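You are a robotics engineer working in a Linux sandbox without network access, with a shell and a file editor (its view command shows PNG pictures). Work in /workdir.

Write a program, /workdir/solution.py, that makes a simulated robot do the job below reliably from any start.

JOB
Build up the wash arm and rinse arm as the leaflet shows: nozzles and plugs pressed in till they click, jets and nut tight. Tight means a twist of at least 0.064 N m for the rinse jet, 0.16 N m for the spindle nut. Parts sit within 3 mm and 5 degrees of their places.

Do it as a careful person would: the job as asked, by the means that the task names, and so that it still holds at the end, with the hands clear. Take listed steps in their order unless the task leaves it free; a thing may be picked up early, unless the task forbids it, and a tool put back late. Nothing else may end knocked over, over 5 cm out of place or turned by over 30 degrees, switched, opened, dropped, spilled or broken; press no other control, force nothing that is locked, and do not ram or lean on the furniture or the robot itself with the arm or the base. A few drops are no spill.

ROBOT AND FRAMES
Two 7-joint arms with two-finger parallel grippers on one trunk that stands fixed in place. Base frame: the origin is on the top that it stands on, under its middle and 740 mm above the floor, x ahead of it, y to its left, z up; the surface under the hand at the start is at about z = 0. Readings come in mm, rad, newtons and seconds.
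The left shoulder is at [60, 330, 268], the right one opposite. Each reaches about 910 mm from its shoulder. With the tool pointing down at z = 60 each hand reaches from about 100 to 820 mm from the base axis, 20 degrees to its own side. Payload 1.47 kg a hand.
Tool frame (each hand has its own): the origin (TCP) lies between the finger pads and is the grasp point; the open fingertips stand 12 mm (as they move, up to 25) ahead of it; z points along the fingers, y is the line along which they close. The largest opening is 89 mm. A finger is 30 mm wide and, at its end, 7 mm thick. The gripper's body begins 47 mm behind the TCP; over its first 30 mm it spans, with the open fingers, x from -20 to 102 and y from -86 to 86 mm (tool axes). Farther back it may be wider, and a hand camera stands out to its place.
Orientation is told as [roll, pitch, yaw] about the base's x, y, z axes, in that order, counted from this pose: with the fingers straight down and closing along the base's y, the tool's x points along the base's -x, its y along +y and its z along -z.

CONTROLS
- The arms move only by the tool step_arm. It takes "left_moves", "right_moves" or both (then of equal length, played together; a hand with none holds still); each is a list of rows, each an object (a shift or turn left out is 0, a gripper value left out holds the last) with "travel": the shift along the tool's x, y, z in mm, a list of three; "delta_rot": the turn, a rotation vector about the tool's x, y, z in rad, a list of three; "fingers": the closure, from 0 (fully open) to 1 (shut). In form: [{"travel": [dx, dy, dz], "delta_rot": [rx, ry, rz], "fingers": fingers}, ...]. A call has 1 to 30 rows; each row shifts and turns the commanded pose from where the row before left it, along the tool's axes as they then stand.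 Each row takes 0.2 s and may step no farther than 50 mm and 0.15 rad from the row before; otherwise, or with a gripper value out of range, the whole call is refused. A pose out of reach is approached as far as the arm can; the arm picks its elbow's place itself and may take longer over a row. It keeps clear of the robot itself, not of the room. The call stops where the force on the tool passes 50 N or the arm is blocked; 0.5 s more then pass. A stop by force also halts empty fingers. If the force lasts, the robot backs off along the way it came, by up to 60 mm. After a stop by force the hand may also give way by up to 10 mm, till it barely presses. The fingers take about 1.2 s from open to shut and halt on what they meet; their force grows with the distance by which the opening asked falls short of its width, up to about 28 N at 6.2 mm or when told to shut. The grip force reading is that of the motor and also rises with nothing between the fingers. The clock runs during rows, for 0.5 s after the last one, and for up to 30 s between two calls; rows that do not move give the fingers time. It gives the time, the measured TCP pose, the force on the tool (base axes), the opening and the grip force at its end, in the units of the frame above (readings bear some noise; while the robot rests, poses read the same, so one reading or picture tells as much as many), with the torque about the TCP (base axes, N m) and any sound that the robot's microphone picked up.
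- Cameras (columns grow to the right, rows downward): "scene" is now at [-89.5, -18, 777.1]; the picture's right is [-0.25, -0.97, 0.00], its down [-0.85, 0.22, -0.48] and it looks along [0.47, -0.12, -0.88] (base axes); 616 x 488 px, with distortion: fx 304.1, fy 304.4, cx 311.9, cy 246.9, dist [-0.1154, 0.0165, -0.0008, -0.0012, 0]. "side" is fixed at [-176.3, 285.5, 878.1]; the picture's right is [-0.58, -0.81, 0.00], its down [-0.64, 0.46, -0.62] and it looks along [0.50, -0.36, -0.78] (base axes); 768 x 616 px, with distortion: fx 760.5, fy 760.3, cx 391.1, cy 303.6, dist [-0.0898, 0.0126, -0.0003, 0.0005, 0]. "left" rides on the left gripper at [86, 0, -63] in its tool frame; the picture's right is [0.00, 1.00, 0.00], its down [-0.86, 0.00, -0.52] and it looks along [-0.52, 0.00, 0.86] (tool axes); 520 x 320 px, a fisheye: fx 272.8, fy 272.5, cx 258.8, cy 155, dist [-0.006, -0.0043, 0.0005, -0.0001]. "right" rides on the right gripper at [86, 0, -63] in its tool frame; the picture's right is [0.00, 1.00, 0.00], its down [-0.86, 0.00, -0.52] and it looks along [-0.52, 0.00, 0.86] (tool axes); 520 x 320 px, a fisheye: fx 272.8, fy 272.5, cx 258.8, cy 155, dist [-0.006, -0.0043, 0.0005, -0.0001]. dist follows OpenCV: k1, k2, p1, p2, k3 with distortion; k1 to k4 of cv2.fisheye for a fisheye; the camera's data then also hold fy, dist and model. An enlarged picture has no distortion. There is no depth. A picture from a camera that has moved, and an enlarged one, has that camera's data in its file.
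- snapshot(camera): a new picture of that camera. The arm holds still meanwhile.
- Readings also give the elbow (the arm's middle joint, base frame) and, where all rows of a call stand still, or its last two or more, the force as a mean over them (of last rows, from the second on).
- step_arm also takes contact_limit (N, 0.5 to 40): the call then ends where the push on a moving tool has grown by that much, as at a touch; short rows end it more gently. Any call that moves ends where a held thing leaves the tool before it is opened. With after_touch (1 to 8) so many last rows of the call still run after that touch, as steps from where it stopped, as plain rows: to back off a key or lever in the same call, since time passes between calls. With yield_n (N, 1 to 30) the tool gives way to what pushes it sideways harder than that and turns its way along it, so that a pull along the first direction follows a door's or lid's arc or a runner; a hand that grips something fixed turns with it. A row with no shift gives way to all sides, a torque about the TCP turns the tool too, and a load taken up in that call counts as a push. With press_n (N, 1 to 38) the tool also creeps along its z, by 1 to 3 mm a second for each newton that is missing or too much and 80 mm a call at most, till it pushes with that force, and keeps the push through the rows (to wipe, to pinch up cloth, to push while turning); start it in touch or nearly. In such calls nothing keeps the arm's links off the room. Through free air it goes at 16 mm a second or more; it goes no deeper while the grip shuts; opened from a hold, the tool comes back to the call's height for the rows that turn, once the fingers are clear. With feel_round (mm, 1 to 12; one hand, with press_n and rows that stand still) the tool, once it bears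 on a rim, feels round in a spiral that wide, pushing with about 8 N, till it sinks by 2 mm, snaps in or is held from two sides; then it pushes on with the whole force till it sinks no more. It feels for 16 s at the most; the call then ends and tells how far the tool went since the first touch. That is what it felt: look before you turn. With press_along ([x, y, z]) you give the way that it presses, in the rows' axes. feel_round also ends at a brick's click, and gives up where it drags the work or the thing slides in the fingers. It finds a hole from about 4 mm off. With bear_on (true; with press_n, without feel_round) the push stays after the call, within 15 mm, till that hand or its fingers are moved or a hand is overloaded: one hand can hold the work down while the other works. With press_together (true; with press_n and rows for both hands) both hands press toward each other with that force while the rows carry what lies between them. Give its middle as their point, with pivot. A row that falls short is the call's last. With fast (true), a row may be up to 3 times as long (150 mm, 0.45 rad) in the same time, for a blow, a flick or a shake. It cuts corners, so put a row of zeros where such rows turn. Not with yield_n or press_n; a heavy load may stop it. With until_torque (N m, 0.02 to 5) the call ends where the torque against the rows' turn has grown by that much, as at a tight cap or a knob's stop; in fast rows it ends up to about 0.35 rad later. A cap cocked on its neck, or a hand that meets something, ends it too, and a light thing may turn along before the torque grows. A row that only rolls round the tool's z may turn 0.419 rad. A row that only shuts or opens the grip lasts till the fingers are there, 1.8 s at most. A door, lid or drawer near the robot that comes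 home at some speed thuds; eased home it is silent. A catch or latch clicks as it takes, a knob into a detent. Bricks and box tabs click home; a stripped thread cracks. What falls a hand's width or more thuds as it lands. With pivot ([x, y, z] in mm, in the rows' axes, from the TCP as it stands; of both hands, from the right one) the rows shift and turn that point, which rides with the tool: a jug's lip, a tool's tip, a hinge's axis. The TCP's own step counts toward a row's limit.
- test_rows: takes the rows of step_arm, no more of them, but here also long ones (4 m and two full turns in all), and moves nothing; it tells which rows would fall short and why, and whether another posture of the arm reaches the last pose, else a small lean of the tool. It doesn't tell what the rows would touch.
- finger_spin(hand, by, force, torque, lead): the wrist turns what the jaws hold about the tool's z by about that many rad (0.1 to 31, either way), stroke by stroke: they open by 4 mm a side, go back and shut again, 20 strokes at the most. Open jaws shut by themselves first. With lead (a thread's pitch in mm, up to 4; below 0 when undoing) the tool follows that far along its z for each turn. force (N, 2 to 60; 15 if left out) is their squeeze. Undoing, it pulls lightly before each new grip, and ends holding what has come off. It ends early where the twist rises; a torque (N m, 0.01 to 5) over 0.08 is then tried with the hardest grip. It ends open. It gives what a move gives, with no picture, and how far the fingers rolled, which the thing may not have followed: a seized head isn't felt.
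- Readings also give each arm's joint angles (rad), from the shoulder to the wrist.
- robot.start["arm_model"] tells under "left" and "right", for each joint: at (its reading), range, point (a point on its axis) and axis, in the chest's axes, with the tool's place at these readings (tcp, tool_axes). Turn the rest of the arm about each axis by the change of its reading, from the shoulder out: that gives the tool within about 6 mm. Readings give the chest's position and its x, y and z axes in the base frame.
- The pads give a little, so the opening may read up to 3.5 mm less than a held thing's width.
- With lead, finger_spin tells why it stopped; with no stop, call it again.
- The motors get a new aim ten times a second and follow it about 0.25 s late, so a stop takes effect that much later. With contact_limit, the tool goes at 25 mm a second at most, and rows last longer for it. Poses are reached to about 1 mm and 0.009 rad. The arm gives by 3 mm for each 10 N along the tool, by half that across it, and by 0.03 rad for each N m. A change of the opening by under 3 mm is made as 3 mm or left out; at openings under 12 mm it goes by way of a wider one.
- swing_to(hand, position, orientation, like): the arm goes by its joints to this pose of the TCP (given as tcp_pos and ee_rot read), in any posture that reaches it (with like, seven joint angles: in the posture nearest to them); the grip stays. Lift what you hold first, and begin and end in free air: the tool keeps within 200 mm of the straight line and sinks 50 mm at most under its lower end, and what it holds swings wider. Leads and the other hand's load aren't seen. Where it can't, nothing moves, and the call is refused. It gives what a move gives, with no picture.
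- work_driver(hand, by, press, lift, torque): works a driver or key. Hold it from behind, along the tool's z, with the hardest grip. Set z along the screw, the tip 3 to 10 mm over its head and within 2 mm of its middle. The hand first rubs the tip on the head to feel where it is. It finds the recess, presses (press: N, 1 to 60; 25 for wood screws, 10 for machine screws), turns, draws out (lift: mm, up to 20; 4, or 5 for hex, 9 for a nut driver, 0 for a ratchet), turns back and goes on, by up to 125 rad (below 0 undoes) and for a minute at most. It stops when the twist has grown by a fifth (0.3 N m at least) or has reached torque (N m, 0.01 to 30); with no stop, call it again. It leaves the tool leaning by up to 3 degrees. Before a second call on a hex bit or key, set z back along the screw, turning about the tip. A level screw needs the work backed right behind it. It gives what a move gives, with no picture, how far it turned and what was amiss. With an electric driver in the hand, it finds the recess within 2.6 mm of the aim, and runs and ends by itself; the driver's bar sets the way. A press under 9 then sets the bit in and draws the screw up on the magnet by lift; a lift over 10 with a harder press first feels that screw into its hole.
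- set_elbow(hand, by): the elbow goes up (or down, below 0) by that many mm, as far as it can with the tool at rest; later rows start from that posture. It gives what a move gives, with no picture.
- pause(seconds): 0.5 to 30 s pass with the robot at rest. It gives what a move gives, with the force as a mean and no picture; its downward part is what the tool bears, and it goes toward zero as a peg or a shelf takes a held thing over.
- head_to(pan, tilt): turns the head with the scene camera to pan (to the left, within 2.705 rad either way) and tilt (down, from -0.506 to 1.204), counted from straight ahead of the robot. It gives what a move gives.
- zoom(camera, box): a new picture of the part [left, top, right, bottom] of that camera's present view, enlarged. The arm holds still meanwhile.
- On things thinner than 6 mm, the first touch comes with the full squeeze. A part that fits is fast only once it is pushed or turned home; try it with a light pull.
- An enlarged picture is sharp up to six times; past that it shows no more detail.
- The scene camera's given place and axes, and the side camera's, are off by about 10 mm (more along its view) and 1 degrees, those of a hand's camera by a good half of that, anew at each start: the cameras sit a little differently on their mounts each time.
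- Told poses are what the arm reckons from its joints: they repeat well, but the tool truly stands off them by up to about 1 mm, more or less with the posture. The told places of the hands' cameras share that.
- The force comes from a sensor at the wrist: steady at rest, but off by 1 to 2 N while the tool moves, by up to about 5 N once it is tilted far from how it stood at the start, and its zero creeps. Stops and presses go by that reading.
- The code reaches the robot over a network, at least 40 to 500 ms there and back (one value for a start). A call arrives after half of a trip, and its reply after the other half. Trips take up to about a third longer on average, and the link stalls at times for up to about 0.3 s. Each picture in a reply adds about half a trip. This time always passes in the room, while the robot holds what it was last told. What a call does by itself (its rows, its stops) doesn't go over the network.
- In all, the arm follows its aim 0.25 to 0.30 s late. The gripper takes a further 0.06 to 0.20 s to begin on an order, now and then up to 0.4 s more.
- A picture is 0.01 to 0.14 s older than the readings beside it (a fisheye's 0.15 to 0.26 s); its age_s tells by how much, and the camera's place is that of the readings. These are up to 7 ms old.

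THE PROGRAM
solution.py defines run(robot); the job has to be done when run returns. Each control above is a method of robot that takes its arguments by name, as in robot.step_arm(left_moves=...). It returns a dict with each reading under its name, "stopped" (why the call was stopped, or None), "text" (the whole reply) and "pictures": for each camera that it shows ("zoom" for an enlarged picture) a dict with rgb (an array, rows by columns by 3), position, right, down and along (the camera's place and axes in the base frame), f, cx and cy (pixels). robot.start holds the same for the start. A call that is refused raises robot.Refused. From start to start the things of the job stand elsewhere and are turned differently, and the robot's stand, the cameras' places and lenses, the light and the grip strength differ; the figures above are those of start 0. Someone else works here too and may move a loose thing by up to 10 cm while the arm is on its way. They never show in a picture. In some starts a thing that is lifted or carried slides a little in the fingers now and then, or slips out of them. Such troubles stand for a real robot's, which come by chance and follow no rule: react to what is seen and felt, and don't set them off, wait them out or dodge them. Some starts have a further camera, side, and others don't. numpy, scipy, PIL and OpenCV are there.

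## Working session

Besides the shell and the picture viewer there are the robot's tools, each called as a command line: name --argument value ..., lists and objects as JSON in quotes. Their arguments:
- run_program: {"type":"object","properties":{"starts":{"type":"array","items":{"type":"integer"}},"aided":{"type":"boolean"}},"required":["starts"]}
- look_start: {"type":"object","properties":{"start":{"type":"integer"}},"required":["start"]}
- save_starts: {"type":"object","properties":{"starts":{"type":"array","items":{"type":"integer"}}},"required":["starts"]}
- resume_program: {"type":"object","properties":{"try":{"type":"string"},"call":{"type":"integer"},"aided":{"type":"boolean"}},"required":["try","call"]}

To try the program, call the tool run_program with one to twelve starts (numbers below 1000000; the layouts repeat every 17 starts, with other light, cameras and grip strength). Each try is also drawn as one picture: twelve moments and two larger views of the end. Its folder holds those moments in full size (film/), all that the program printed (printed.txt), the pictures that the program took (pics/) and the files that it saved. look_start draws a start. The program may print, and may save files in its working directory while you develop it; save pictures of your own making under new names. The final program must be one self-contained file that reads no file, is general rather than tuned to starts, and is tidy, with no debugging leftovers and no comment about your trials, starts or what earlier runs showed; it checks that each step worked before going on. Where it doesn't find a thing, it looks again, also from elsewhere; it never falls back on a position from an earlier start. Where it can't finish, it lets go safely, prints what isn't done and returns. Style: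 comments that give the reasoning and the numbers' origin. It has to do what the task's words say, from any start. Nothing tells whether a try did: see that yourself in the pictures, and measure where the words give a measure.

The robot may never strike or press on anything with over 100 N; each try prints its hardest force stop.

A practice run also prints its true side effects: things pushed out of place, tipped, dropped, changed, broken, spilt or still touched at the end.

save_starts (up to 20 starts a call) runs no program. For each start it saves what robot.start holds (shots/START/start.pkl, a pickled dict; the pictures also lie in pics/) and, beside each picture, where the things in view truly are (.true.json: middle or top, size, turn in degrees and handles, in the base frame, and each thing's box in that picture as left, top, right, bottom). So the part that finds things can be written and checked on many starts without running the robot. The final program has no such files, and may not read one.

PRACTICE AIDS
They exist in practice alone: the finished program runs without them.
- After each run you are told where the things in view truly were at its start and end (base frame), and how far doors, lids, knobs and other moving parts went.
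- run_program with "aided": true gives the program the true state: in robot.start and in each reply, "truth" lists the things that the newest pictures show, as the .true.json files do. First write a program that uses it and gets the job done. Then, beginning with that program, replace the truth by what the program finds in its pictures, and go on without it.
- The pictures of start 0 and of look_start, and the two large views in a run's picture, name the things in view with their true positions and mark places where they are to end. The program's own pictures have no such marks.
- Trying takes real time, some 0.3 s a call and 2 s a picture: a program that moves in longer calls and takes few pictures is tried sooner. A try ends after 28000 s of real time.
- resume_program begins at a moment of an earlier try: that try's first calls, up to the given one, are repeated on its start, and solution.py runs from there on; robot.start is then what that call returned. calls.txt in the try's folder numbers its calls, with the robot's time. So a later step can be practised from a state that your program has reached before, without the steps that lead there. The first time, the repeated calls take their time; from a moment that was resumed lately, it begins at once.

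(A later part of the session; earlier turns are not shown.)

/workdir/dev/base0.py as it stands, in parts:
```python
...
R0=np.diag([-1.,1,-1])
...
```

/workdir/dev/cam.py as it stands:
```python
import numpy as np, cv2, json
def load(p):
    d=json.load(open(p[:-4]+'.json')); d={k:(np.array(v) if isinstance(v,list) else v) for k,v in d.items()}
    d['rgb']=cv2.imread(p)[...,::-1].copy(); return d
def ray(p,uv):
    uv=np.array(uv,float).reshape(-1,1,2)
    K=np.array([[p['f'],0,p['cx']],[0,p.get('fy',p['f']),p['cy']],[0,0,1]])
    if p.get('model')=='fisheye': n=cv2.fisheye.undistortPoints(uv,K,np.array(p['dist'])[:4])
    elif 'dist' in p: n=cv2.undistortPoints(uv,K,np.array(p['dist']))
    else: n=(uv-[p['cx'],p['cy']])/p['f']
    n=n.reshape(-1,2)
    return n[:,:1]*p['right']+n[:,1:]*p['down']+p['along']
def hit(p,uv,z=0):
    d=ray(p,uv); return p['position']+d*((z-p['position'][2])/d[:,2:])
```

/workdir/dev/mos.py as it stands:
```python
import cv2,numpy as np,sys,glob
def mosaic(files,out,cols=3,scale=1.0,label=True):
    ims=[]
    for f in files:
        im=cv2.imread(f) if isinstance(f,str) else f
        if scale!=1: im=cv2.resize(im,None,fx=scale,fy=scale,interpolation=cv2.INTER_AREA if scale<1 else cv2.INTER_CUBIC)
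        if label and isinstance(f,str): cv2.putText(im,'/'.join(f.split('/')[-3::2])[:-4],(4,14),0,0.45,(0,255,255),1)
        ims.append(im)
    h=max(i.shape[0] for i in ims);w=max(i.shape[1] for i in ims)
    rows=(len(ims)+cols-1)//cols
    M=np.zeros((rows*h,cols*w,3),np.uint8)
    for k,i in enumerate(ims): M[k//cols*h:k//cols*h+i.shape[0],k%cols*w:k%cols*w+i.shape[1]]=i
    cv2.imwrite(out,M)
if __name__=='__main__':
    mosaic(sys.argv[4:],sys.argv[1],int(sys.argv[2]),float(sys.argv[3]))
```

run_program --starts '[0,1,2,3,4,5,6,7,8]' --aided true

```text
start 0: the program ran to its end; ended at 2 s after 5 calls; force stops 0; side effects: none; picture: runs/004_start0/film.png
truly, at the start (base frame, mm): arm manifold middle [370.0, -100.0, 77.0], turned -90.0 degrees; seal ring middle [315.0, 25.0, 12.0], turned 90.0 degrees; thrust washer middle [405.0, 25.0, 12.0], turned 90.0 degrees; wash arm middle [496.0, -14.0, 29.0], turned -90.0 degrees; bearing bush middle [232.0, 39.0, 24.0], turned 179.0 degrees; spacer sleeve middle [234.0, -116.0, 16.0], turned -29.0 degrees; rinse arm middle [178.0, -152.0, 9.0], turned 92.0 degrees; top washer middle [294.0, -523.0, 4.0], turned -58.0 degrees; wash nozzle middle [229.0, 252.0, 11.0], turned 171.0 degrees; wash nozzle middle [243.0, 152.0, 19.0], turned 9.0 degrees; wash nozzle middle [269.0, 99.0, 19.0], turned -69.0 degrees; wash nozzle middle [310.0, 279.0, 11.0], turned 55.0 degrees; wash nozzle middle [362.0, 297.0, 11.0], turned 164.0 degrees; wash nozzle middle [418.0, 273.0, 11.0], turned 90.0 degrees; end plug middle [192.0, 98.0, 13.0], turned -68.0 degrees; end plug middle [266.0, 201.0, 21.0], turned -86.0 degrees
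truly, at the end (base frame, mm): arm manifold middle [370.0, -100.0, 77.0], turned -90.0 degrees; seal ring middle [315.0, 25.0, 12.0], turned 90.0 degrees; thrust washer middle [405.0, 25.0, 12.0], turned 90.0 degrees; wash arm middle [496.0, -14.0, 29.0], turned -90.0 degrees; bearing bush middle [232.0, 39.0, 24.0], turned 179.0 degrees; spacer sleeve middle [234.0, -116.0, 16.0], turned -29.0 degrees; rinse arm middle [178.0, -152.0, 9.0], turned 92.0 degrees; top washer middle [294.0, -523.0, 4.0], turned -58.0 degrees; wash nozzle middle [229.0, 252.0, 11.0], turned 171.0 degrees; wash nozzle middle [243.0, 152.0, 19.0], turned 9.0 degrees; wash nozzle middle [269.0, 99.0, 19.0], turned -69.0 degrees; wash nozzle middle [310.0, 279.0, 11.0], turned 55.0 degrees; wash nozzle middle [362.0, 297.0, 11.0], turned 164.0 degrees; wash nozzle middle [418.0, 273.0, 11.0], turned 90.0 degrees; end plug middle [192.0, 98.0, 13.0], turned -68.0 degrees; end plug middle [266.0, 201.0, 21.0], turned -86.0 degrees

start 1: the program ran to its end; ended at 2 s after 5 calls; force stops 0; side effects: none; picture: runs/004_start1/film.png
truly, at the start (base frame, mm): arm manifold middle [320.0, 50.0, 77.0], turned -90.0 degrees; seal ring middle [355.0, 189.0, 12.0], turned 163.0 degrees; thrust washer middle [177.0, 189.0, 12.0], turned 176.0 degrees; wash arm middle [445.0, 150.0, 29.0], turned -90.0 degrees; bearing bush middle [207.0, -57.0, 24.0], turned -95.0 degrees; spacer sleeve middle [340.0, -75.0, 16.0], turned 90.0 degrees; rinse arm middle [132.0, 13.0, 14.0], turned 83.0 degrees; top washer middle [369.0, -207.0, 12.0], turned -127.0 degrees; wash nozzle middle [195.0, 243.0, 19.0], turned -59.0 degrees; wash nozzle middle [166.0, 375.0, 19.0],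 turned 46.0 degrees; wash nozzle middle [220.0, 339.0, 19.0], turned -21.0 degrees; wash nozzle middle [368.0, 420.0, 11.0], turned 158.0 degrees; wash nozzle middle [315.0, 298.0, 23.0], turned 90.0 degrees; wash nozzle middle [167.0, 302.0, 19.0], turned -139.0 degrees; end plug middle [306.0, 405.0, 13.0], turned 135.0 degrees; end plug middle [222.0, 426.0, 13.0], turned -128.0 degrees
truly, at the end (base frame, mm): arm manifold middle [320.0, 50.0, 77.0], turned -90.0 degrees; seal ring middle [355.0, 189.0, 12.0], turned 163.0 degrees; thrust washer middle [177.0, 189.0, 12.0], turned 176.0 degrees; wash arm middle [445.0, 150.0, 29.0], turned -90.0 degrees; bearing bush middle [207.0, -57.0, 24.0], turned -95.0 degrees; spacer sleeve middle [340.0, -75.0, 16.0], turned 90.0 degrees; rinse arm middle [132.0, 13.0, 14.0], turned 83.0 degrees; top washer middle [369.0, -207.0, 12.0], turned -127.0 degrees; wash nozzle middle [195.0, 243.0, 19.0], turned -59.0 degrees; wash nozzle middle [166.0, 375.0, 19.0], turned 46.0 degrees; wash nozzle middle [220.0, 339.0, 19.0], turned -21.0 degrees; wash nozzle middle [368.0, 420.0, 11.0], turned 158.0 degrees; wash nozzle middle [315.0, 298.0, 23.0], turned 90.0 degrees; wash nozzle middle [167.0, 302.0, 19.0], turned -139.0 degrees; end plug middle [306.0, 405.0, 13.0], turned 135.0 degrees; end plug middle [222.0, 426.0, 13.0], turned -128.0 degrees

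start 2: the program ran to its end; ended at 2 s after 5 calls; force stops 0; side effects: none; picture: runs/004_start2/film.png
truly, at the start (base frame, mm): arm manifold middle [320.0, -50.0, 77.0], turned -90.0 degrees; seal ring middle [278.0, 71.0, 12.0], turned -80.0 degrees; thrust washer middle [355.0, 75.0, 12.0], turned 90.0 degrees; wash arm middle [445.0, 50.0, 29.0], turned -90.0 degrees; bearing bush middle [265.0, -175.0, 24.0], turned 90.0 degrees; spacer sleeve middle [207.0, 82.0, 16.0], turned -113.0 degrees; rinse arm middle [190.0, -130.0, 25.0], turned -90.0 degrees; top washer middle [396.0, -314.0, 12.0], turned -26.0 degrees; wash nozzle middle [155.0, 121.0, 19.0], turned 90.0 degrees; wash nozzle middle [272.0, 288.0, 19.0], turned 75.0 degrees; wash nozzle middle [191.0, 173.0, 19.0], turned -10.0 degrees; wash nozzle middle [118.0, 175.0, 10.0], turned -138.0 degrees; wash nozzle middle [310.0, 301.0, 11.0], turned -4.0 degrees; wash nozzle middle [210.0, 322.0, 11.0], turned -18.0 degrees; end plug middle [372.0, 318.0, 13.0], turned 57.0 degrees; end plug middle [214.0, 270.0, 21.0], turned 55.0 degrees
truly, at the end (base frame, mm): arm manifold middle [320.0, -50.0, 77.0], turned -90.0 degrees; seal ring middle [278.0, 71.0, 12.0], turned -80.0 degrees; thrust washer middle [355.0, 75.0, 12.0], turned 90.0 degrees; wash arm middle [445.0, 50.0, 29.0], turned -90.0 degrees; bearing bush middle [265.0, -175.0, 24.0], turned 90.0 degrees; spacer sleeve middle [207.0, 82.0, 16.0], turned -113.0 degrees; rinse arm middle [190.0, -130.0, 25.0], turned -90.0 degrees; top washer middle [396.0, -314.0, 12.0], turned -26.0 degrees; wash nozzle middle [155.0, 121.0, 19.0], turned 90.0 degrees; wash nozzle middle [272.0, 288.0, 19.0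], turned 75.0 degrees; wash nozzle middle [191.0, 173.0, 19.0], turned -10.0 degrees; wash nozzle middle [118.0, 175.0, 10.0], turned -138.0 degrees; wash nozzle middle [310.0, 301.0, 11.0], turned -4.0 degrees; wash nozzle middle [210.0, 322.0, 11.0], turned -18.0 degrees; end plug middle [372.0, 318.0, 13.0], turned 57.0 degrees; end plug middle [214.0, 270.0, 21.0], turned 55.0 degrees

start 3: the program ran to its end; ended at 2 s after 5 calls; force stops 0; side effects: none; picture: runs/004_start3/film.png
truly, at the start (base frame, mm): arm manifold middle [370.0, 0.0, 77.0], turned -90.0 degrees; seal ring middle [315.0, 125.0, 12.0], turned 90.0 degrees; thrust washer middle [405.0, 125.0, 12.0], turned 90.0 degrees; wash arm middle [505.0, 92.0, 29.0], turned 88.0 degrees; bearing bush middle [139.0, -90.0, 16.0], turned 26.0 degrees; spacer sleeve middle [389.0, -100.0, 16.0], turned -75.0 degrees; rinse arm middle [183.0, 115.0, 15.0], turned -112.0 degrees; top washer middle [379.0, -391.0, 4.0], turned 56.0 degrees; wash nozzle middle [310.0, 300.0, 23.0], turned 90.0 degrees; wash nozzle middle [422.0, 355.0, 11.0], turned -55.0 degrees; wash nozzle middle [365.0, 197.0, 23.0], turned -2.0 degrees; wash nozzle middle [347.0, 336.0, 19.0], turned 19.0 degrees; wash nozzle middle [280.0, 396.0, 11.0], turned -170.0 degrees; wash nozzle middle [294.0, 349.0, 12.0], turned 51.0 degrees; end plug middle [359.0, 387.0, 13.0], turned -82.0 degrees; end plug middle [420.0, 248.0, 23.0], turned 90.0 degrees
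truly, at the end (base frame, mm): arm manifold middle [370.0, 0.0, 77.0], turned -90.0 degrees; seal ring middle [315.0, 125.0, 12.0], turned 90.0 degrees; thrust washer middle [405.0, 125.0, 12.0], turned 90.0 degrees; wash arm middle [505.0, 92.0, 29.0], turned 88.0 degrees; bearing bush middle [139.0, -90.0, 16.0], turned 26.0 degrees; spacer sleeve middle [389.0, -100.0, 16.0], turned -75.0 degrees; rinse arm middle [183.0, 115.0, 15.0], turned -112.0 degrees; top washer middle [379.0, -391.0, 4.0], turned 56.0 degrees; wash nozzle middle [310.0, 300.0, 23.0], turned 90.0 degrees; wash nozzle middle [422.0, 355.0, 11.0], turned -55.0 degrees; wash nozzle middle [365.0, 197.0, 23.0], turned -2.0 degrees; wash nozzle middle [347.0, 336.0, 19.0], turned 19.0 degrees; wash nozzle middle [280.0, 396.0, 11.0], turned -170.0 degrees; wash nozzle middle [294.0, 349.0, 12.0], turned 51.0 degrees; end plug middle [359.0, 387.0, 13.0], turned -82.0 degrees; end plug middle [420.0, 248.0, 23.0], turned 90.0 degrees

start 4: the program ran to its end; ended at 3 s after 5 calls; force stops 0; side effects: none; picture: runs/004_start4/film.png
truly, at the start (base frame, mm): arm manifold middle [304.0, -63.0, 77.0], turned 175.0 degrees; seal ring middle [265.0, 75.0, 12.0], turned 90.0 degrees; thrust washer middle [355.0, 75.0, 12.0], turned 90.0 degrees; wash arm middle [445.0, 50.0, 29.0], turned -90.0 degrees; bearing bush middle [195.0, 79.0, 24.0], turned -104.0 degrees; spacer sleeve middle [340.0, -175.0, 16.0], turned 90.0 degrees; rinse arm middle [190.0, -130.0, 25.0], turned -90.0 degrees; top washer middle [255.0, -206.0, 12.0], turned -107.0 degrees; wash nozzle middle [260.0, 250.0, 23.0], turned 90.0 degrees; wash nozzle middle [329.0, 310.0, 11.0],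 turned 118.0 degrees; wash nozzle middle [247.0, 322.0, 11.0], turned -173.0 degrees; wash nozzle middle [193.0, 317.0, 11.0], turned -24.0 degrees; wash nozzle middle [203.0, 140.0, 19.0], turned 161.0 degrees; wash nozzle middle [280.0, 320.0, 10.0], turned 119.0 degrees; end plug middle [383.0, 339.0, 13.0], turned 105.0 degrees; end plug middle [188.0, 227.0, 21.0], turned 34.0 degrees
truly, at the end (base frame, mm): arm manifold middle [304.0, -63.0, 77.0], turned 175.0 degrees; seal ring middle [265.0, 75.0, 12.0], turned 90.0 degrees; thrust washer middle [355.0, 75.0, 12.0], turned 90.0 degrees; wash arm middle [445.0, 50.0, 29.0], turned -90.0 degrees; bearing bush middle [195.0, 79.0, 24.0], turned -104.0 degrees; spacer sleeve middle [340.0, -175.0, 16.0], turned 90.0 degrees; rinse arm middle [190.0, -130.0, 25.0], turned -90.0 degrees; top washer middle [255.0, -206.0, 12.0], turned -107.0 degrees; wash nozzle middle [260.0, 250.0, 23.0], turned 90.0 degrees; wash nozzle middle [329.0, 310.0, 11.0], turned 118.0 degrees; wash nozzle middle [247.0, 322.0, 11.0], turned -173.0 degrees; wash nozzle middle [193.0, 317.0, 11.0], turned -24.0 degrees; wash nozzle middle [203.0, 140.0, 19.0], turned 161.0 degrees; wash nozzle middle [280.0, 320.0, 10.0], turned 119.0 degrees; end plug middle [383.0, 339.0, 13.0], turned 105.0 degrees; end plug middle [188.0, 227.0, 21.0], turned 34.0 degrees

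start 5: the program ran to its end; ended at 4 s after 5 calls; force stops 0; side effects: none; picture: runs/004_start5/film.png
truly, at the start (base frame, mm): arm manifold middle [370.0, 50.0, 77.0], turned -90.0 degrees; seal ring middle [333.0, 184.0, 12.0], turned -157.0 degrees; thrust washer middle [405.0, 175.0, 12.0], turned 90.0 degrees; wash arm middle [495.0, 150.0, 29.0], turned -90.0 degrees; bearing bush middle [378.0, -78.0, 24.0], turned 22.0 degrees; spacer sleeve middle [255.0, -65.0, 16.0], turned 121.0 degrees; rinse arm middle [226.0, 157.0, 22.0], turned 103.0 degrees; top washer middle [202.0, -167.0, 12.0], turned 149.0 degrees; wash nozzle middle [319.0, 423.0, 11.0], turned 107.0 degrees; wash nozzle middle [310.0, 298.0, 23.0], turned 90.0 degrees; wash nozzle middle [372.0, 443.0, 11.0], turned 61.0 degrees; wash nozzle middle [256.0, 384.0, 18.0], turned -53.0 degrees; wash nozzle middle [311.0, 383.0, 18.0], turned -71.0 degrees; wash nozzle middle [365.0, 246.0, 23.0], turned 90.0 degrees; end plug middle [427.0, 410.0, 13.0], turned -116.0 degrees; end plug middle [420.0, 298.0, 23.0], turned 90.0 degrees
truly, at the end (base frame, mm): arm manifold middle [370.0, 50.0, 77.0], turned -90.0 degrees; seal ring middle [333.0, 184.0, 12.0], turned -157.0 degrees; thrust washer middle [405.0, 175.0, 12.0], turned 90.0 degrees; wash arm middle [495.0, 150.0, 29.0], turned -90.0 degrees; bearing bush middle [378.0, -78.0, 24.0], turned 22.0 degrees; spacer sleeve middle [255.0, -65.0, 16.0], turned 121.0 degrees; rinse arm middle [226.0, 157.0, 22.0], turned 103.0 degrees; top washer middle [202.0, -167.0, 12.0], turned 149.0 degrees; wash nozzle middle [319.0, 423.0, 11.0], turned 107.0 degrees; wash nozzle middle [310.0, 298.0,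 23.0], turned 90.0 degrees; wash nozzle middle [372.0, 443.0, 11.0], turned 61.0 degrees; wash nozzle middle [256.0, 384.0, 18.0], turned -53.0 degrees; wash nozzle middle [311.0, 383.0, 18.0], turned -71.0 degrees; wash nozzle middle [365.0, 246.0, 23.0], turned 90.0 degrees; end plug middle [427.0, 410.0, 13.0], turned -116.0 degrees; end plug middle [420.0, 298.0, 23.0], turned 90.0 degrees

start 6: the program ran to its end; ended at 3 s after 5 calls; force stops 0; side effects: none; picture: runs/004_start6/film.png
truly, at the start (base frame, mm): arm manifold middle [370.0, -50.0, 77.0], turned -90.0 degrees; seal ring middle [252.0, 78.0, 12.0], turned 17.0 degrees; thrust washer middle [334.0, 74.0, 12.0], turned 177.0 degrees; wash arm middle [495.0, 50.0, 29.0], turned -90.0 degrees; bearing bush middle [177.0, 3.0, 16.0], turned 30.0 degrees; spacer sleeve middle [384.0, -156.0, 16.0], turned 9.0 degrees; rinse arm middle [240.0, -130.0, 25.0], turned -90.0 degrees; top washer middle [258.0, -349.0, 12.0], turned 79.0 degrees; wash nozzle middle [264.0, 243.0, 18.0], turned -24.0 degrees; wash nozzle middle [241.0, 140.0, 18.0], turned -67.0 degrees; wash nozzle middle [274.0, 302.0, 11.0], turned -141.0 degrees; wash nozzle middle [189.0, 112.0, 11.0], turned 142.0 degrees; wash nozzle middle [337.0, 290.0, 18.0], turned -141.0 degrees; wash nozzle middle [202.0, 161.0, 18.0], turned -93.0 degrees; end plug middle [260.0, 184.0, 21.0], turned -100.0 degrees; end plug middle [438.0, 339.0, 13.0], turned 136.0 degrees
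truly, at the end (base frame, mm): arm manifold middle [370.0, -50.0, 77.0], turned -90.0 degrees; seal ring middle [252.0, 78.0, 12.0], turned 17.0 degrees; thrust washer middle [334.0, 74.0, 12.0], turned 177.0 degrees; wash arm middle [495.0, 50.0, 29.0], turned -90.0 degrees; bearing bush middle [177.0, 3.0, 16.0], turned 30.0 degrees; spacer sleeve middle [384.0, -156.0, 16.0], turned 9.0 degrees; rinse arm middle [240.0, -130.0, 25.0], turned -90.0 degrees; top washer middle [258.0, -349.0, 12.0], turned 79.0 degrees; wash nozzle middle [264.0, 243.0, 18.0], turned -24.0 degrees; wash nozzle middle [241.0, 140.0, 18.0], turned -67.0 degrees; wash nozzle middle [274.0, 302.0, 11.0], turned -141.0 degrees; wash nozzle middle [189.0, 112.0, 11.0], turned 142.0 degrees; wash nozzle middle [337.0, 290.0, 18.0], turned -141.0 degrees; wash nozzle middle [202.0, 161.0, 18.0], turned -93.0 degrees; end plug middle [260.0, 184.0, 21.0], turned -100.0 degrees; end plug middle [438.0, 339.0, 13.0], turned 136.0 degrees

start 7: the program ran to its end; ended at 3 s after 5 calls; force stops 0; side effects: none; picture: runs/004_start7/film.png
truly, at the start (base frame, mm): arm manifold middle [320.0, 0.0, 77.0], turned -90.0 degrees; seal ring middle [196.0, 135.0, 12.0], turned 34.0 degrees; thrust washer middle [328.0, 113.0, 12.0], turned -4.0 degrees; wash arm middle [445.0, 100.0, 29.0], turned -90.0 degrees; bearing bush middle [247.0, -131.0, 24.0], turned 173.0 degrees; spacer sleeve middle [340.0, -125.0, 16.0], turned 90.0 degrees; rinse arm middle [190.0, -80.0, 25.0], turned -90.0 degrees; top washer middle [407.0, -316.0, 12.0], turned 105.0 degrees; wash nozzle middle [198.0, 325.0, 19.0], turned -39.0 degrees; wash nozzle middle [169.0, 251.0,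 19.0], turned -24.0 degrees; wash nozzle middle [373.0, 247.0, 23.0], turned 52.0 degrees; wash nozzle middle [269.0, 152.0, 19.0], turned -2.0 degrees; wash nozzle middle [225.0, 212.0, 19.0], turned 94.0 degrees; wash nozzle middle [312.0, 387.0, 11.0], turned -168.0 degrees; end plug middle [289.0, 346.0, 14.0], turned -176.0 degrees; end plug middle [355.0, 360.0, 12.0], turned 4.0 degrees
truly, at the end (base frame, mm): arm manifold middle [320.0, 0.0, 77.0], turned -90.0 degrees; seal ring middle [196.0, 135.0, 12.0], turned 34.0 degrees; thrust washer middle [328.0, 113.0, 12.0], turned -4.0 degrees; wash arm middle [445.0, 100.0, 29.0], turned -90.0 degrees; bearing bush middle [247.0, -131.0, 24.0], turned 173.0 degrees; spacer sleeve middle [340.0, -125.0, 16.0], turned 90.0 degrees; rinse arm middle [190.0, -80.0, 25.0], turned -90.0 degrees; top washer middle [407.0, -316.0, 12.0], turned 105.0 degrees; wash nozzle middle [198.0, 325.0, 19.0], turned -39.0 degrees; wash nozzle middle [169.0, 251.0, 19.0], turned -24.0 degrees; wash nozzle middle [373.0, 247.0, 23.0], turned 52.0 degrees; wash nozzle middle [269.0, 152.0, 19.0], turned -2.0 degrees; wash nozzle middle [225.0, 212.0, 19.0], turned 94.0 degrees; wash nozzle middle [312.0, 387.0, 11.0], turned -168.0 degrees; end plug middle [289.0, 346.0, 14.0], turned -176.0 degrees; end plug middle [355.0, 360.0, 12.0], turned 4.0 degrees

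start 8: the program ran to its end; ended at 2 s after 5 calls; force stops 0; side effects: none; picture: runs/004_start8/film.png
truly, at the start (base frame, mm): arm manifold middle [370.0, 0.0, 77.0], turned -90.0 degrees; seal ring middle [315.0, 125.0, 12.0], turned 90.0 degrees; thrust washer middle [405.0, 125.0, 12.0], turned 90.0 degrees; wash arm middle [495.0, 100.0, 29.0], turned -90.0 degrees; bearing bush middle [442.0, -145.0, 24.0], turned 123.0 degrees; spacer sleeve middle [390.0, -125.0, 16.0], turned 90.0 degrees; rinse arm middle [226.0, 6.0, 24.0], turned 86.0 degrees; top washer middle [351.0, -182.0, 12.0], turned 163.0 degrees; wash nozzle middle [267.0, 384.0, 11.0], turned -148.0 degrees; wash nozzle middle [366.0, 392.0, 11.0], turned -123.0 degrees; wash nozzle middle [324.0, 336.0, 18.0], turned 40.0 degrees; wash nozzle middle [274.0, 232.0, 19.0], turned 25.0 degrees; wash nozzle middle [419.0, 365.0, 11.0], turned -56.0 degrees; wash nozzle middle [221.0, 196.0, 19.0], turned -1.0 degrees; end plug middle [251.0, 288.0, 21.0], turned -167.0 degrees; end plug middle [420.0, 248.0, 23.0], turned 90.0 degrees
truly, at the end (base frame, mm): arm manifold middle [370.0, 0.0, 77.0], turned -90.0 degrees; seal ring middle [315.0, 125.0, 12.0], turned 90.0 degrees; thrust washer middle [405.0, 125.0, 12.0], turned 90.0 degrees; wash arm middle [495.0, 100.0, 29.0], turned -90.0 degrees; bearing bush middle [442.0, -145.0, 24.0], turned 123.0 degrees; spacer sleeve middle [390.0, -125.0, 16.0], turned 90.0 degrees; rinse arm middle [226.0, 6.0, 24.0], turned 86.0 degrees; top washer middle [351.0, -182.0, 12.0], turned 163.0 degrees; wash nozzle middle [267.0, 384.0, 11.0], turned -148.0 degrees; wash nozzle middle [366.0, 392.0, 11.0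], turned -123.0 degrees; wash nozzle middle [324.0, 336.0, 18.0], turned 40.0 degrees; wash nozzle middle [274.0, 232.0, 19.0], turned 25.0 degrees; wash nozzle middle [419.0, 365.0, 11.0], turned -56.0 degrees; wash nozzle middle [221.0, 196.0, 19.0], turned -1.0 degrees; end plug middle [251.0, 288.0, 21.0], turned -167.0 degrees; end plug middle [420.0, 248.0, 23.0], turned 90.0 degrees
```

```bash
cd /workdir; python3 dev/mos.py /tmp/a.png 3 1 runs/004_start[0-2]/pics/*zoom.png;python3 dev/mos.py /tmp/b.png 3 1 runs/004_start[3-8]/pics/005_zoom.png
```

```text
(no output)
```

View /tmp/a.png

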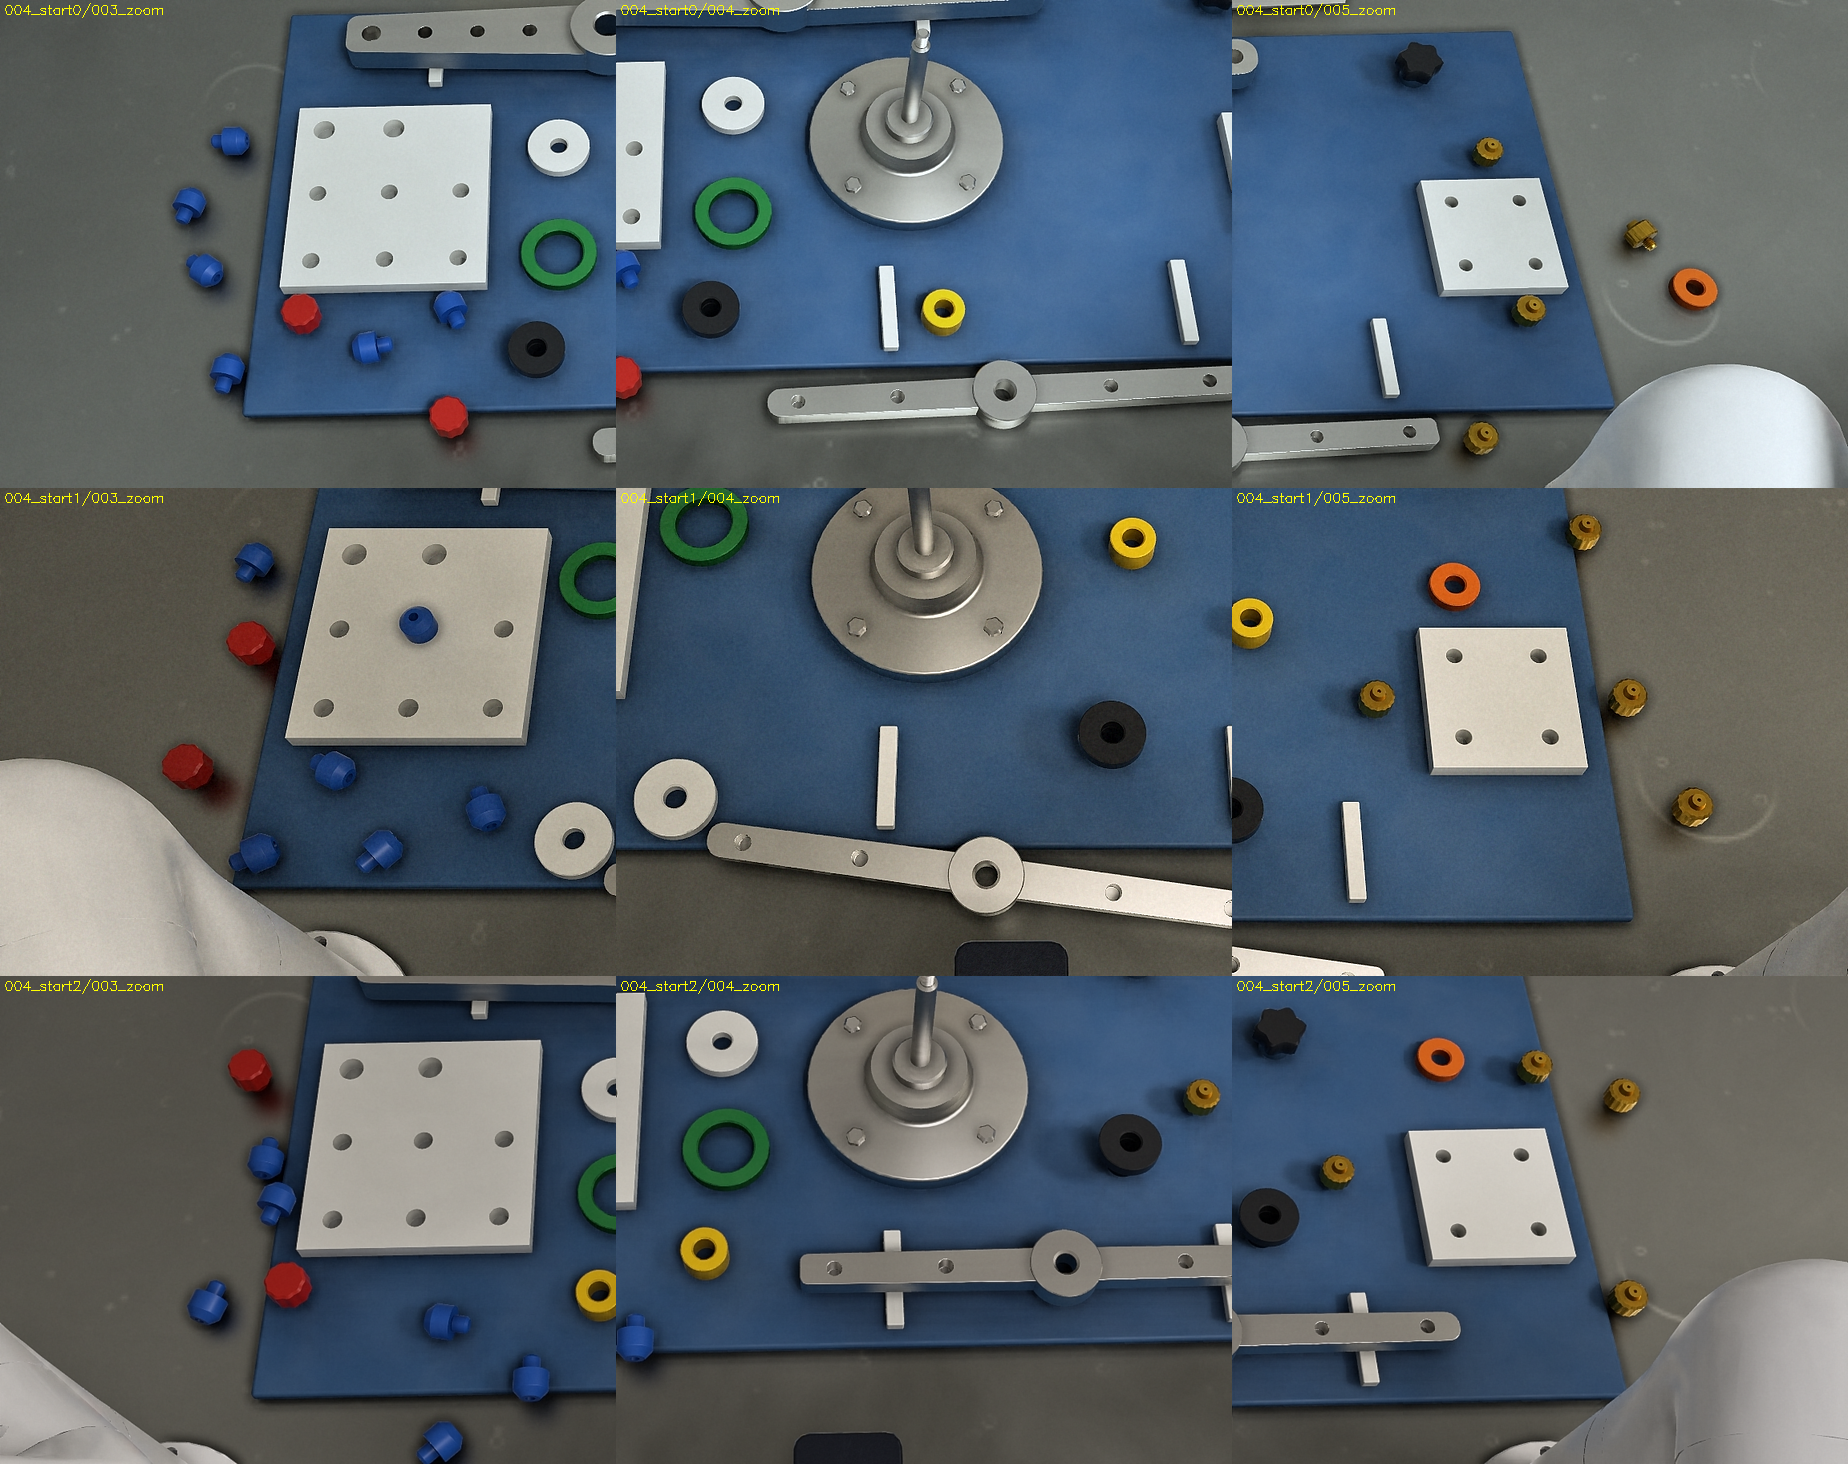

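View /tmp/b.png

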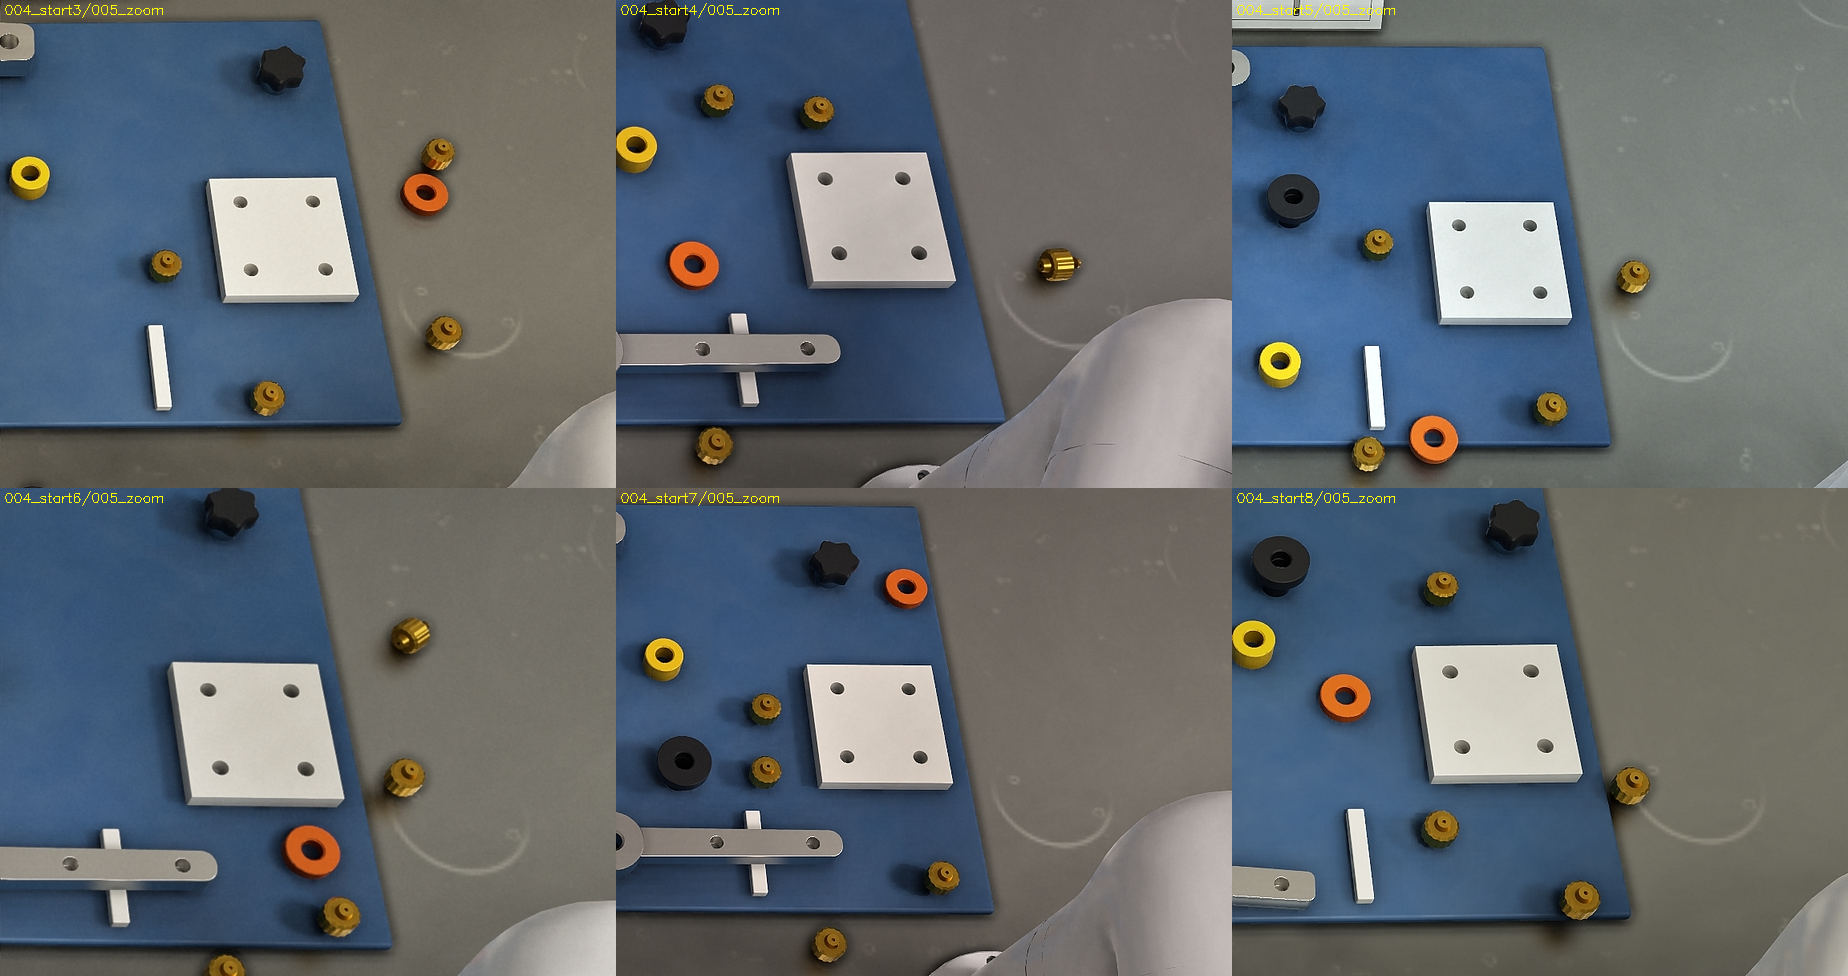

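```bash
cd /workdir
cat > /tmp/t.py <<'E'
import pickle,numpy as np
from scipy.spatial.transform import Rotation as Rot
np.set_printoptions(precision=3,suppress=True,linewidth=150)
def fk(m,q):
    T=np.eye(4);out=[]
    for i in range(7):
        a=np.array(m['axis'][i]);a/=np.linalg.norm(a);p=np.array(m['point'][i])
        R=Rot.from_rotvec(a*(q[i]-m['at'][i])).as_matrix()
        A=np.eye(4);A[:3,:3]=R;A[:3,3]=p-R@p
        out.append((T[:3,:3]@p+T[:3,3],T[:3,:3]@a))
        T=T@A
    return T[:3,:3]@m['tcp']+T[:3,3],T[:3,:3]@np.array(m['tool_axes']).T,out
for s in (0,5,9):
  st=pickle.load(open(f'shots/{s}/start.pkl','rb'))
  for h in('left','right'):
    m=st['arm_model'][h]
    p,R,o=fk(m,np.zeros(7))
    if s==0:
        print(h,p,R)
        for a in o:print(a)
    else: print(h,p,[x[0].round(1).tolist() for x in o[2:]])
st=pickle.load(open(f'shots/0/start.pkl','rb'))
print(fk(st['arm_model']['right'],[1.009, -1.107, -0.698, 2.388, -0.62, 1.709, -2.594])[0]+[0,0,268],[329.7, -380.2, 299.8])
# pseudo-inverse test
m=st['arm_model']['right'];q=np.array(m['at']);p0,R0,_=fk(m,q);p1=np.array([329.7,-380.2,299.8-268])
for k in range(1,101):
    p,R,o=fk(m,q);J=np.array([np.r_[np.cross(a,p-c)/1000,a] for c,a in o]).T
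    e=np.r_[(p0+(p1-p0)*k/100-p)/1000,Rot.from_matrix(R0@R.T).as_rotvec()]
    q+=np.linalg.pinv(J)@e
print(q)
E
python3 /tmp/t.py
```

```text
left [-40.813 329.979 882.313] [[-1.  0.  0.]
 [-0. -1. -0.]
 [ 0. -0.  1.]]
(array([ 60., 330.,   0.]), array([ 0.,  0., -1.]))
(array([ 60., 330.,   0.]), array([-0.,  1.,  0.]))
(array([ 60.028, 330.062, 293.068]), array([-0., -0., -1.]))
(array([112.577, 329.998, 293.045]), array([-0.,  1., -0.]))
(array([ 35.134, 330.041, 635.511]), array([-0., -0., -1.]))
(array([ 35.134, 330.041, 635.511]), array([-0.,  1., -0.]))
(array([-40.844, 329.988, 732.513]), array([-0.,  0., -1.]))
right [ -40.987 -330.029  882.267] [[-1. -0. -0.]
 [ 0. -1.  0.]
 [-0.  0.  1.]]
(array([  60., -330.,    0.]), array([0., 0., 1.]))
(array([  60., -330.,    0.]), array([0., 1., 0.]))
(array([  60.066, -330.039,  293.032]), array([-0., -0.,  1.]))
(array([ 112.523, -330.112,  293.061]), array([ 0.,  1., -0.]))
(array([  35.039, -330.068,  635.563]), array([-0.,  0.,  1.]))
(array([  35.039, -330.068,  635.563]), array([ 0.,  1., -0.]))
(array([ -40.95 , -330.022,  732.567]), array([-0.,  0.,  1.]))
left [-40.921 330.049 882.367] [[60.0, 330.0, 293.0], [112.5, 330.0, 293.0], [35.0, 330.0, 635.5], [35.0, 330.0, 635.5], [-41.0, 330.0, 732.6]]
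right [ -41.028 -330.     882.433] [[60.0, -330.0, 293.0], [112.5, -330.0, 293.1], [35.0, -330.0, 635.6], [35.0, -330.0, 635.6], [-41.0, -330.0, 732.6]]
left [-41.01  329.86  882.282] [[60.0, 330.0, 293.1], [112.6, 330.0, 293.1], [35.1, 330.0, 635.5], [35.1, 330.0, 635.5], [-41.0, 330.0, 732.5]]
right [ -40.915 -329.922  882.448] [[60.0, -330.0, 293.1], [112.5, -330.0, 293.1], [35.1, -330.0, 635.6], [35.1, -330.0, 635.6], [-40.9, -329.9, 732.6]]
[ 329.481 -380.66   300.032] [329.7, -380.2, 299.8]
[ 1.013 -1.104 -0.699  2.386 -0.62   1.71  -2.59 ]
```

```bash
cd /workdir; cat > dev/kin.py <<'E'
import numpy as np, cv2, pickle, time
from scipy.spatial.transform import Rotation
from scipy.optimize import least_squares
from scipy import ndimage

UP = np.array([0.0, 0.0, 1.0])
TOOL_DOWN = np.diag([-1.0, 1.0, -1.0])

def unit(v):
    v = np.asarray(v, float)
    return v / np.maximum(np.linalg.norm(v, axis=-1, keepdims=True), 1e-12)

def turn(vector):
    return Rotation.from_rotvec(vector).as_matrix()

def turn_of(matrix):
    return Rotation.from_matrix(matrix).as_rotvec()

def about_z(a):
    c, s = np.cos(a), np.sin(a)
    m = np.zeros(np.shape(a) + (3, 3))
    m[..., 0, 0], m[..., 0, 1], m[..., 1, 0], m[..., 1, 1], m[..., 2, 2] = c, -s, s, c, 1
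    return m

def about_y(a):
    c, s = np.cos(a), np.sin(a)
    m = np.zeros(np.shape(a) + (3, 3))
    m[..., 0, 0], m[..., 0, 2], m[..., 2, 0], m[..., 2, 2], m[..., 1, 1] = c, s, -s, c, 1
    return m

def wrap(a):
    return (a + np.pi) % (2 * np.pi) - np.pi

SHOULDER = {"left": np.array([60.0, 330.0, 268.0]), "right": np.array([60.0, -330.0, 268.0])}
MIRROR = {"left": -1.0, "right": 1.0}
LINK = np.array([[0, 0, 0], [0, 0, 293], [52.5, 0, 0], [-77.5, 0, 342.5], [0, 0, 0], [-76, 0, 97], [0, 0, 149.8]])
JOINT_LOW = np.array([-3.054, -2.024, -3.054, -0.052, -3.054, -1.658, -3.054])
JOINT_HIGH = np.array([3.054, 2.059, 3.054, 3.159, 3.054, 3.106, 3.054])
HALF_TURN = np.diag([-1.0, -1.0, 1.0])

def chain(hand, q):
    """Axes of the seven links, and the places of the seven joints and the TCP, for postures q[..., 7]."""
    q = np.asarray(q, float)
    axes, places = [], [np.broadcast_to(SHOULDER[hand], q.shape[:-1] + (3,))]
    for i in range(7):
        step = about_y(q[..., i]) if i % 2 else about_z(MIRROR[hand] * q[..., i])
        axes.append(axes[-1] @ step if i else step)
        places.append(places[-1] + axes[-1] @ LINK[i])
    return np.stack(axes, -3), np.stack(places, -2)

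def tool_pose(hand, q):
    axes, places = chain(hand, q)
    return places[..., 7, :], axes[..., 6, :, :] @ HALF_TURN

def jacobian(hand, q):
    axes, places = chain(hand, q)
    a = np.stack([axes[..., i, :, 1] if i % 2 else MIRROR[hand] * axes[..., i, :, 2] for i in range(7)], -2)
    shift = np.cross(a, places[..., 7:, :] - places[..., :7, :]) / 1000
    return np.swapaxes(np.concatenate([shift, a], -1), -1, -2)

def postures(hand, p, R, count=120, margin=0.08):
    """All postures that reach a pose, with the last joint stepped through its range."""
    q7 = np.linspace(JOINT_LOW[6] + margin, JOINT_HIGH[6] - margin, count)
    m = MIRROR[hand]
    R6 = R @ HALF_TURN @ about_z(-m * q7)
    d = p - R6 @ (LINK[5] + LINK[6]) - SHOULDER[hand]
    upper, fore = LINK[1] + LINK[2], LINK[3]
    a, b = np.linalg.norm(upper), np.linalg.norm(fore)
    with np.errstate(invalid="ignore", divide="ignore"):
        q4 = np.arctan2(upper[0], upper[2]) - np.arctan2(fore[0], fore[2]) + np.arccos(((d * d).sum(1) - a * a - b * b) / (2 * a * b))
        e = about_y(-q4) @ upper + fore
        g = np.einsum("nji,nj->ni", R6, d)
        first = np.arcsin(-g[:, 1] / e[:, 0])
        found = []
        for q5 in (first, wrap(np.pi - first)):
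            q6 = wrap(np.arctan2(e[:, 0] * np.cos(q5), e[:, 2]) - np.arctan2(g[:, 0], g[:, 2]))
            R3 = R6 @ about_y(-q6) @ about_z(-q5) @ about_y(-q4)
            for s in (1, -1):
                q1 = np.arctan2(s * R3[:, 1, 2], s * R3[:, 0, 2])
                q3 = np.arctan2(s * R3[:, 2, 1], -s * R3[:, 2, 0])
                found.append(np.stack([m * q1, s * np.arccos(R3[:, 2, 2].clip(-1, 1)), m * q3, q4, m * q5, q6, q7], 1))
        q = np.concatenate(found)
        return q[((q > JOINT_LOW + margin) & (q < JOINT_HIGH - margin)).all(1)]

def follow(hand, q, p, R, steps=None):
    """The postures that step_arm goes through on a straight move from q to a pose: it takes the least joint motion."""
    q = np.array(q, float)
    p0, R0 = tool_pose(hand, q)
    rv = turn_of(R @ R0.T)
    steps = steps or 2 + int(max(np.linalg.norm(p - p0) / 12, np.linalg.norm(rv) / 0.05))
    path = [q]
    for k in list(range(1, steps + 1)) + [steps]:
        now_p, now_R = tool_pose(hand, q)
        error = np.r_[(p0 + (p - p0) * k / steps - now_p) / 1000, turn_of(turn(rv * k / steps) @ R0 @ now_R.T)]
        J = jacobian(hand, q)
        q = q + J.T @ np.linalg.solve(J @ J.T + 1e-5 * np.eye(6), error)
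        path.append(q)
    return np.array(path)

# link, centre (from that link's joint, arm stretched upward, right arm), radius
ARM_BALLS = np.array([
    [0, 0, 0, -240, 66], [0, 0, 0, -180, 58], [0, 0, 0, -120, 54], [0, 0, 0, -60, 54], [0, 0, -35, 0, 56], [0, 0, 20, 0, 54],
    [1, 0, 85, 0, 54], [1, 0, 95, 60, 48], [1, 0, 80, 120, 50], [1, 0, 15, 135, 52], [1, 0, 0, 190, 48],
    [2, 0, 0, -55, 48], [2, 35, 5, -15, 54], [2, 52, -30, 0, 48],
    [3, 0, -75, 0, 48], [3, -40, -80, 40, 42], [3, -75, -65, 80, 46], [3, -77, -5, 80, 48], [3, -77, 0, 135, 46], [3, -77, 0, 185, 46],
    [4, 0, 5, -115, 46], [4, 0, 55, -85, 36], [4, 0, 65, -40, 34], [4, 0, 55, 0, 42],
    [5, 0, 0, 0, 46], [5, -40, 0, 0, 46], [5, -76, 0, -20, 48], [5, -76, 0, 25, 46], [5, -76, 0, 70, 44],
])

def arm_balls(hand, q):
    axes, places = chain(hand, q)
    link = ARM_BALLS[:, 0]
    local = ARM_BALLS[:, 1:4] * [1, MIRROR[hand], 1]
    return places[..., link, :] + np.einsum("...nij,nj->...ni", axes[..., link, :, :], local)
E
cat >> dev/cam.py <<'E'
def proj(p,X):
    X=np.array(X,float).reshape(-1,3); d=X-p['position']; c=np.stack([d@p['right'],d@p['down'],d@p['along']],1)
    K=np.array([[p['f'],0,p['cx']],[0,p.get('fy',p['f']),p['cy']],[0,0,1]])
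    if p.get('model')=='fisheye': return cv2.fisheye.projectPoints(c.reshape(-1,1,3),np.zeros(3),np.zeros(3),K,np.array(p['dist'])[:4])[0].reshape(-1,2)
    return cv2.projectPoints(c,np.zeros(3),np.zeros(3),K,np.array(p.get('dist',np.zeros(5))))[0].reshape(-1,2)
E
cat > /tmp/t.py <<'E'
import sys; sys.path.insert(0,'dev')
from cam import *; from kin import *; from mos import mosaic
st=pickle.load(open('shots/0/start.pkl','rb'))
for h in('left','right'):
    q=np.array(st[h+'_joint angles']);p,R=tool_pose(h,q);print(p,st[h+'_tcp_pos'])
    t=time.time();Q=postures(h,p,R);print(len(Q),time.time()-t,np.abs(tool_pose(h,Q)[0]-p).max(),np.abs(Q-q).max(1).min())
b=arm_balls('left',[0.686,-0.394,-0.119,2.129,-0.047,1.407,-2.562]);print((b[:,1]+ARM_BALLS[:,4]).round())
ims=[]
for s,n in((0,2),(0,6),(0,10),(0,12),(5,2),(5,10)):
    st=pickle.load(open(f'shots/{s}/start.pkl','rb'))
    p=load(f'runs/003_start{s}/pics/{n:03d}_scene.png');im=p['rgb'][...,::-1].copy()
    for h in('left','right'):
        B=arm_balls(h,st[h+'_joint angles'])
        for c,r in zip(B,ARM_BALLS[:,4]):
            d=unit(c-p['position'])
            if d@p['along']<0.5: continue
            e1=unit(np.cross(d,UP));e2=np.cross(d,e1);a=np.linspace(0,6.283,24)[:,None]
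            cv2.polylines(im,[proj(p,c+r*(np.cos(a)*e1+np.sin(a)*e2)).astype(np.int32)],True,(0,0,255),1)
    ims.append(im)
mosaic(ims,'/tmp/a.png',3)
E
python3 /tmp/t.py
```

```text
[380.25533887  91.91239314 340.4299663 ] [380.5, 92.4, 340.6]
95 0.0005853176116943359 3.836930773104541e-13 0.06091363160862029
[ 395.32954542 -240.19370708  292.11004288] [395.3, -240.4, 291.7]
152 0.00034928321838378906 6.821210263296962e-13 0.024043459878601237
[396. 388. 384. 384. 413. 369. 318. 319. 347. 403. 424. 436. 430. 449.
 486. 461. 429. 380. 344. 317. 290. 222. 187. 181. 231. 209. 191. 190.
 188.]
```

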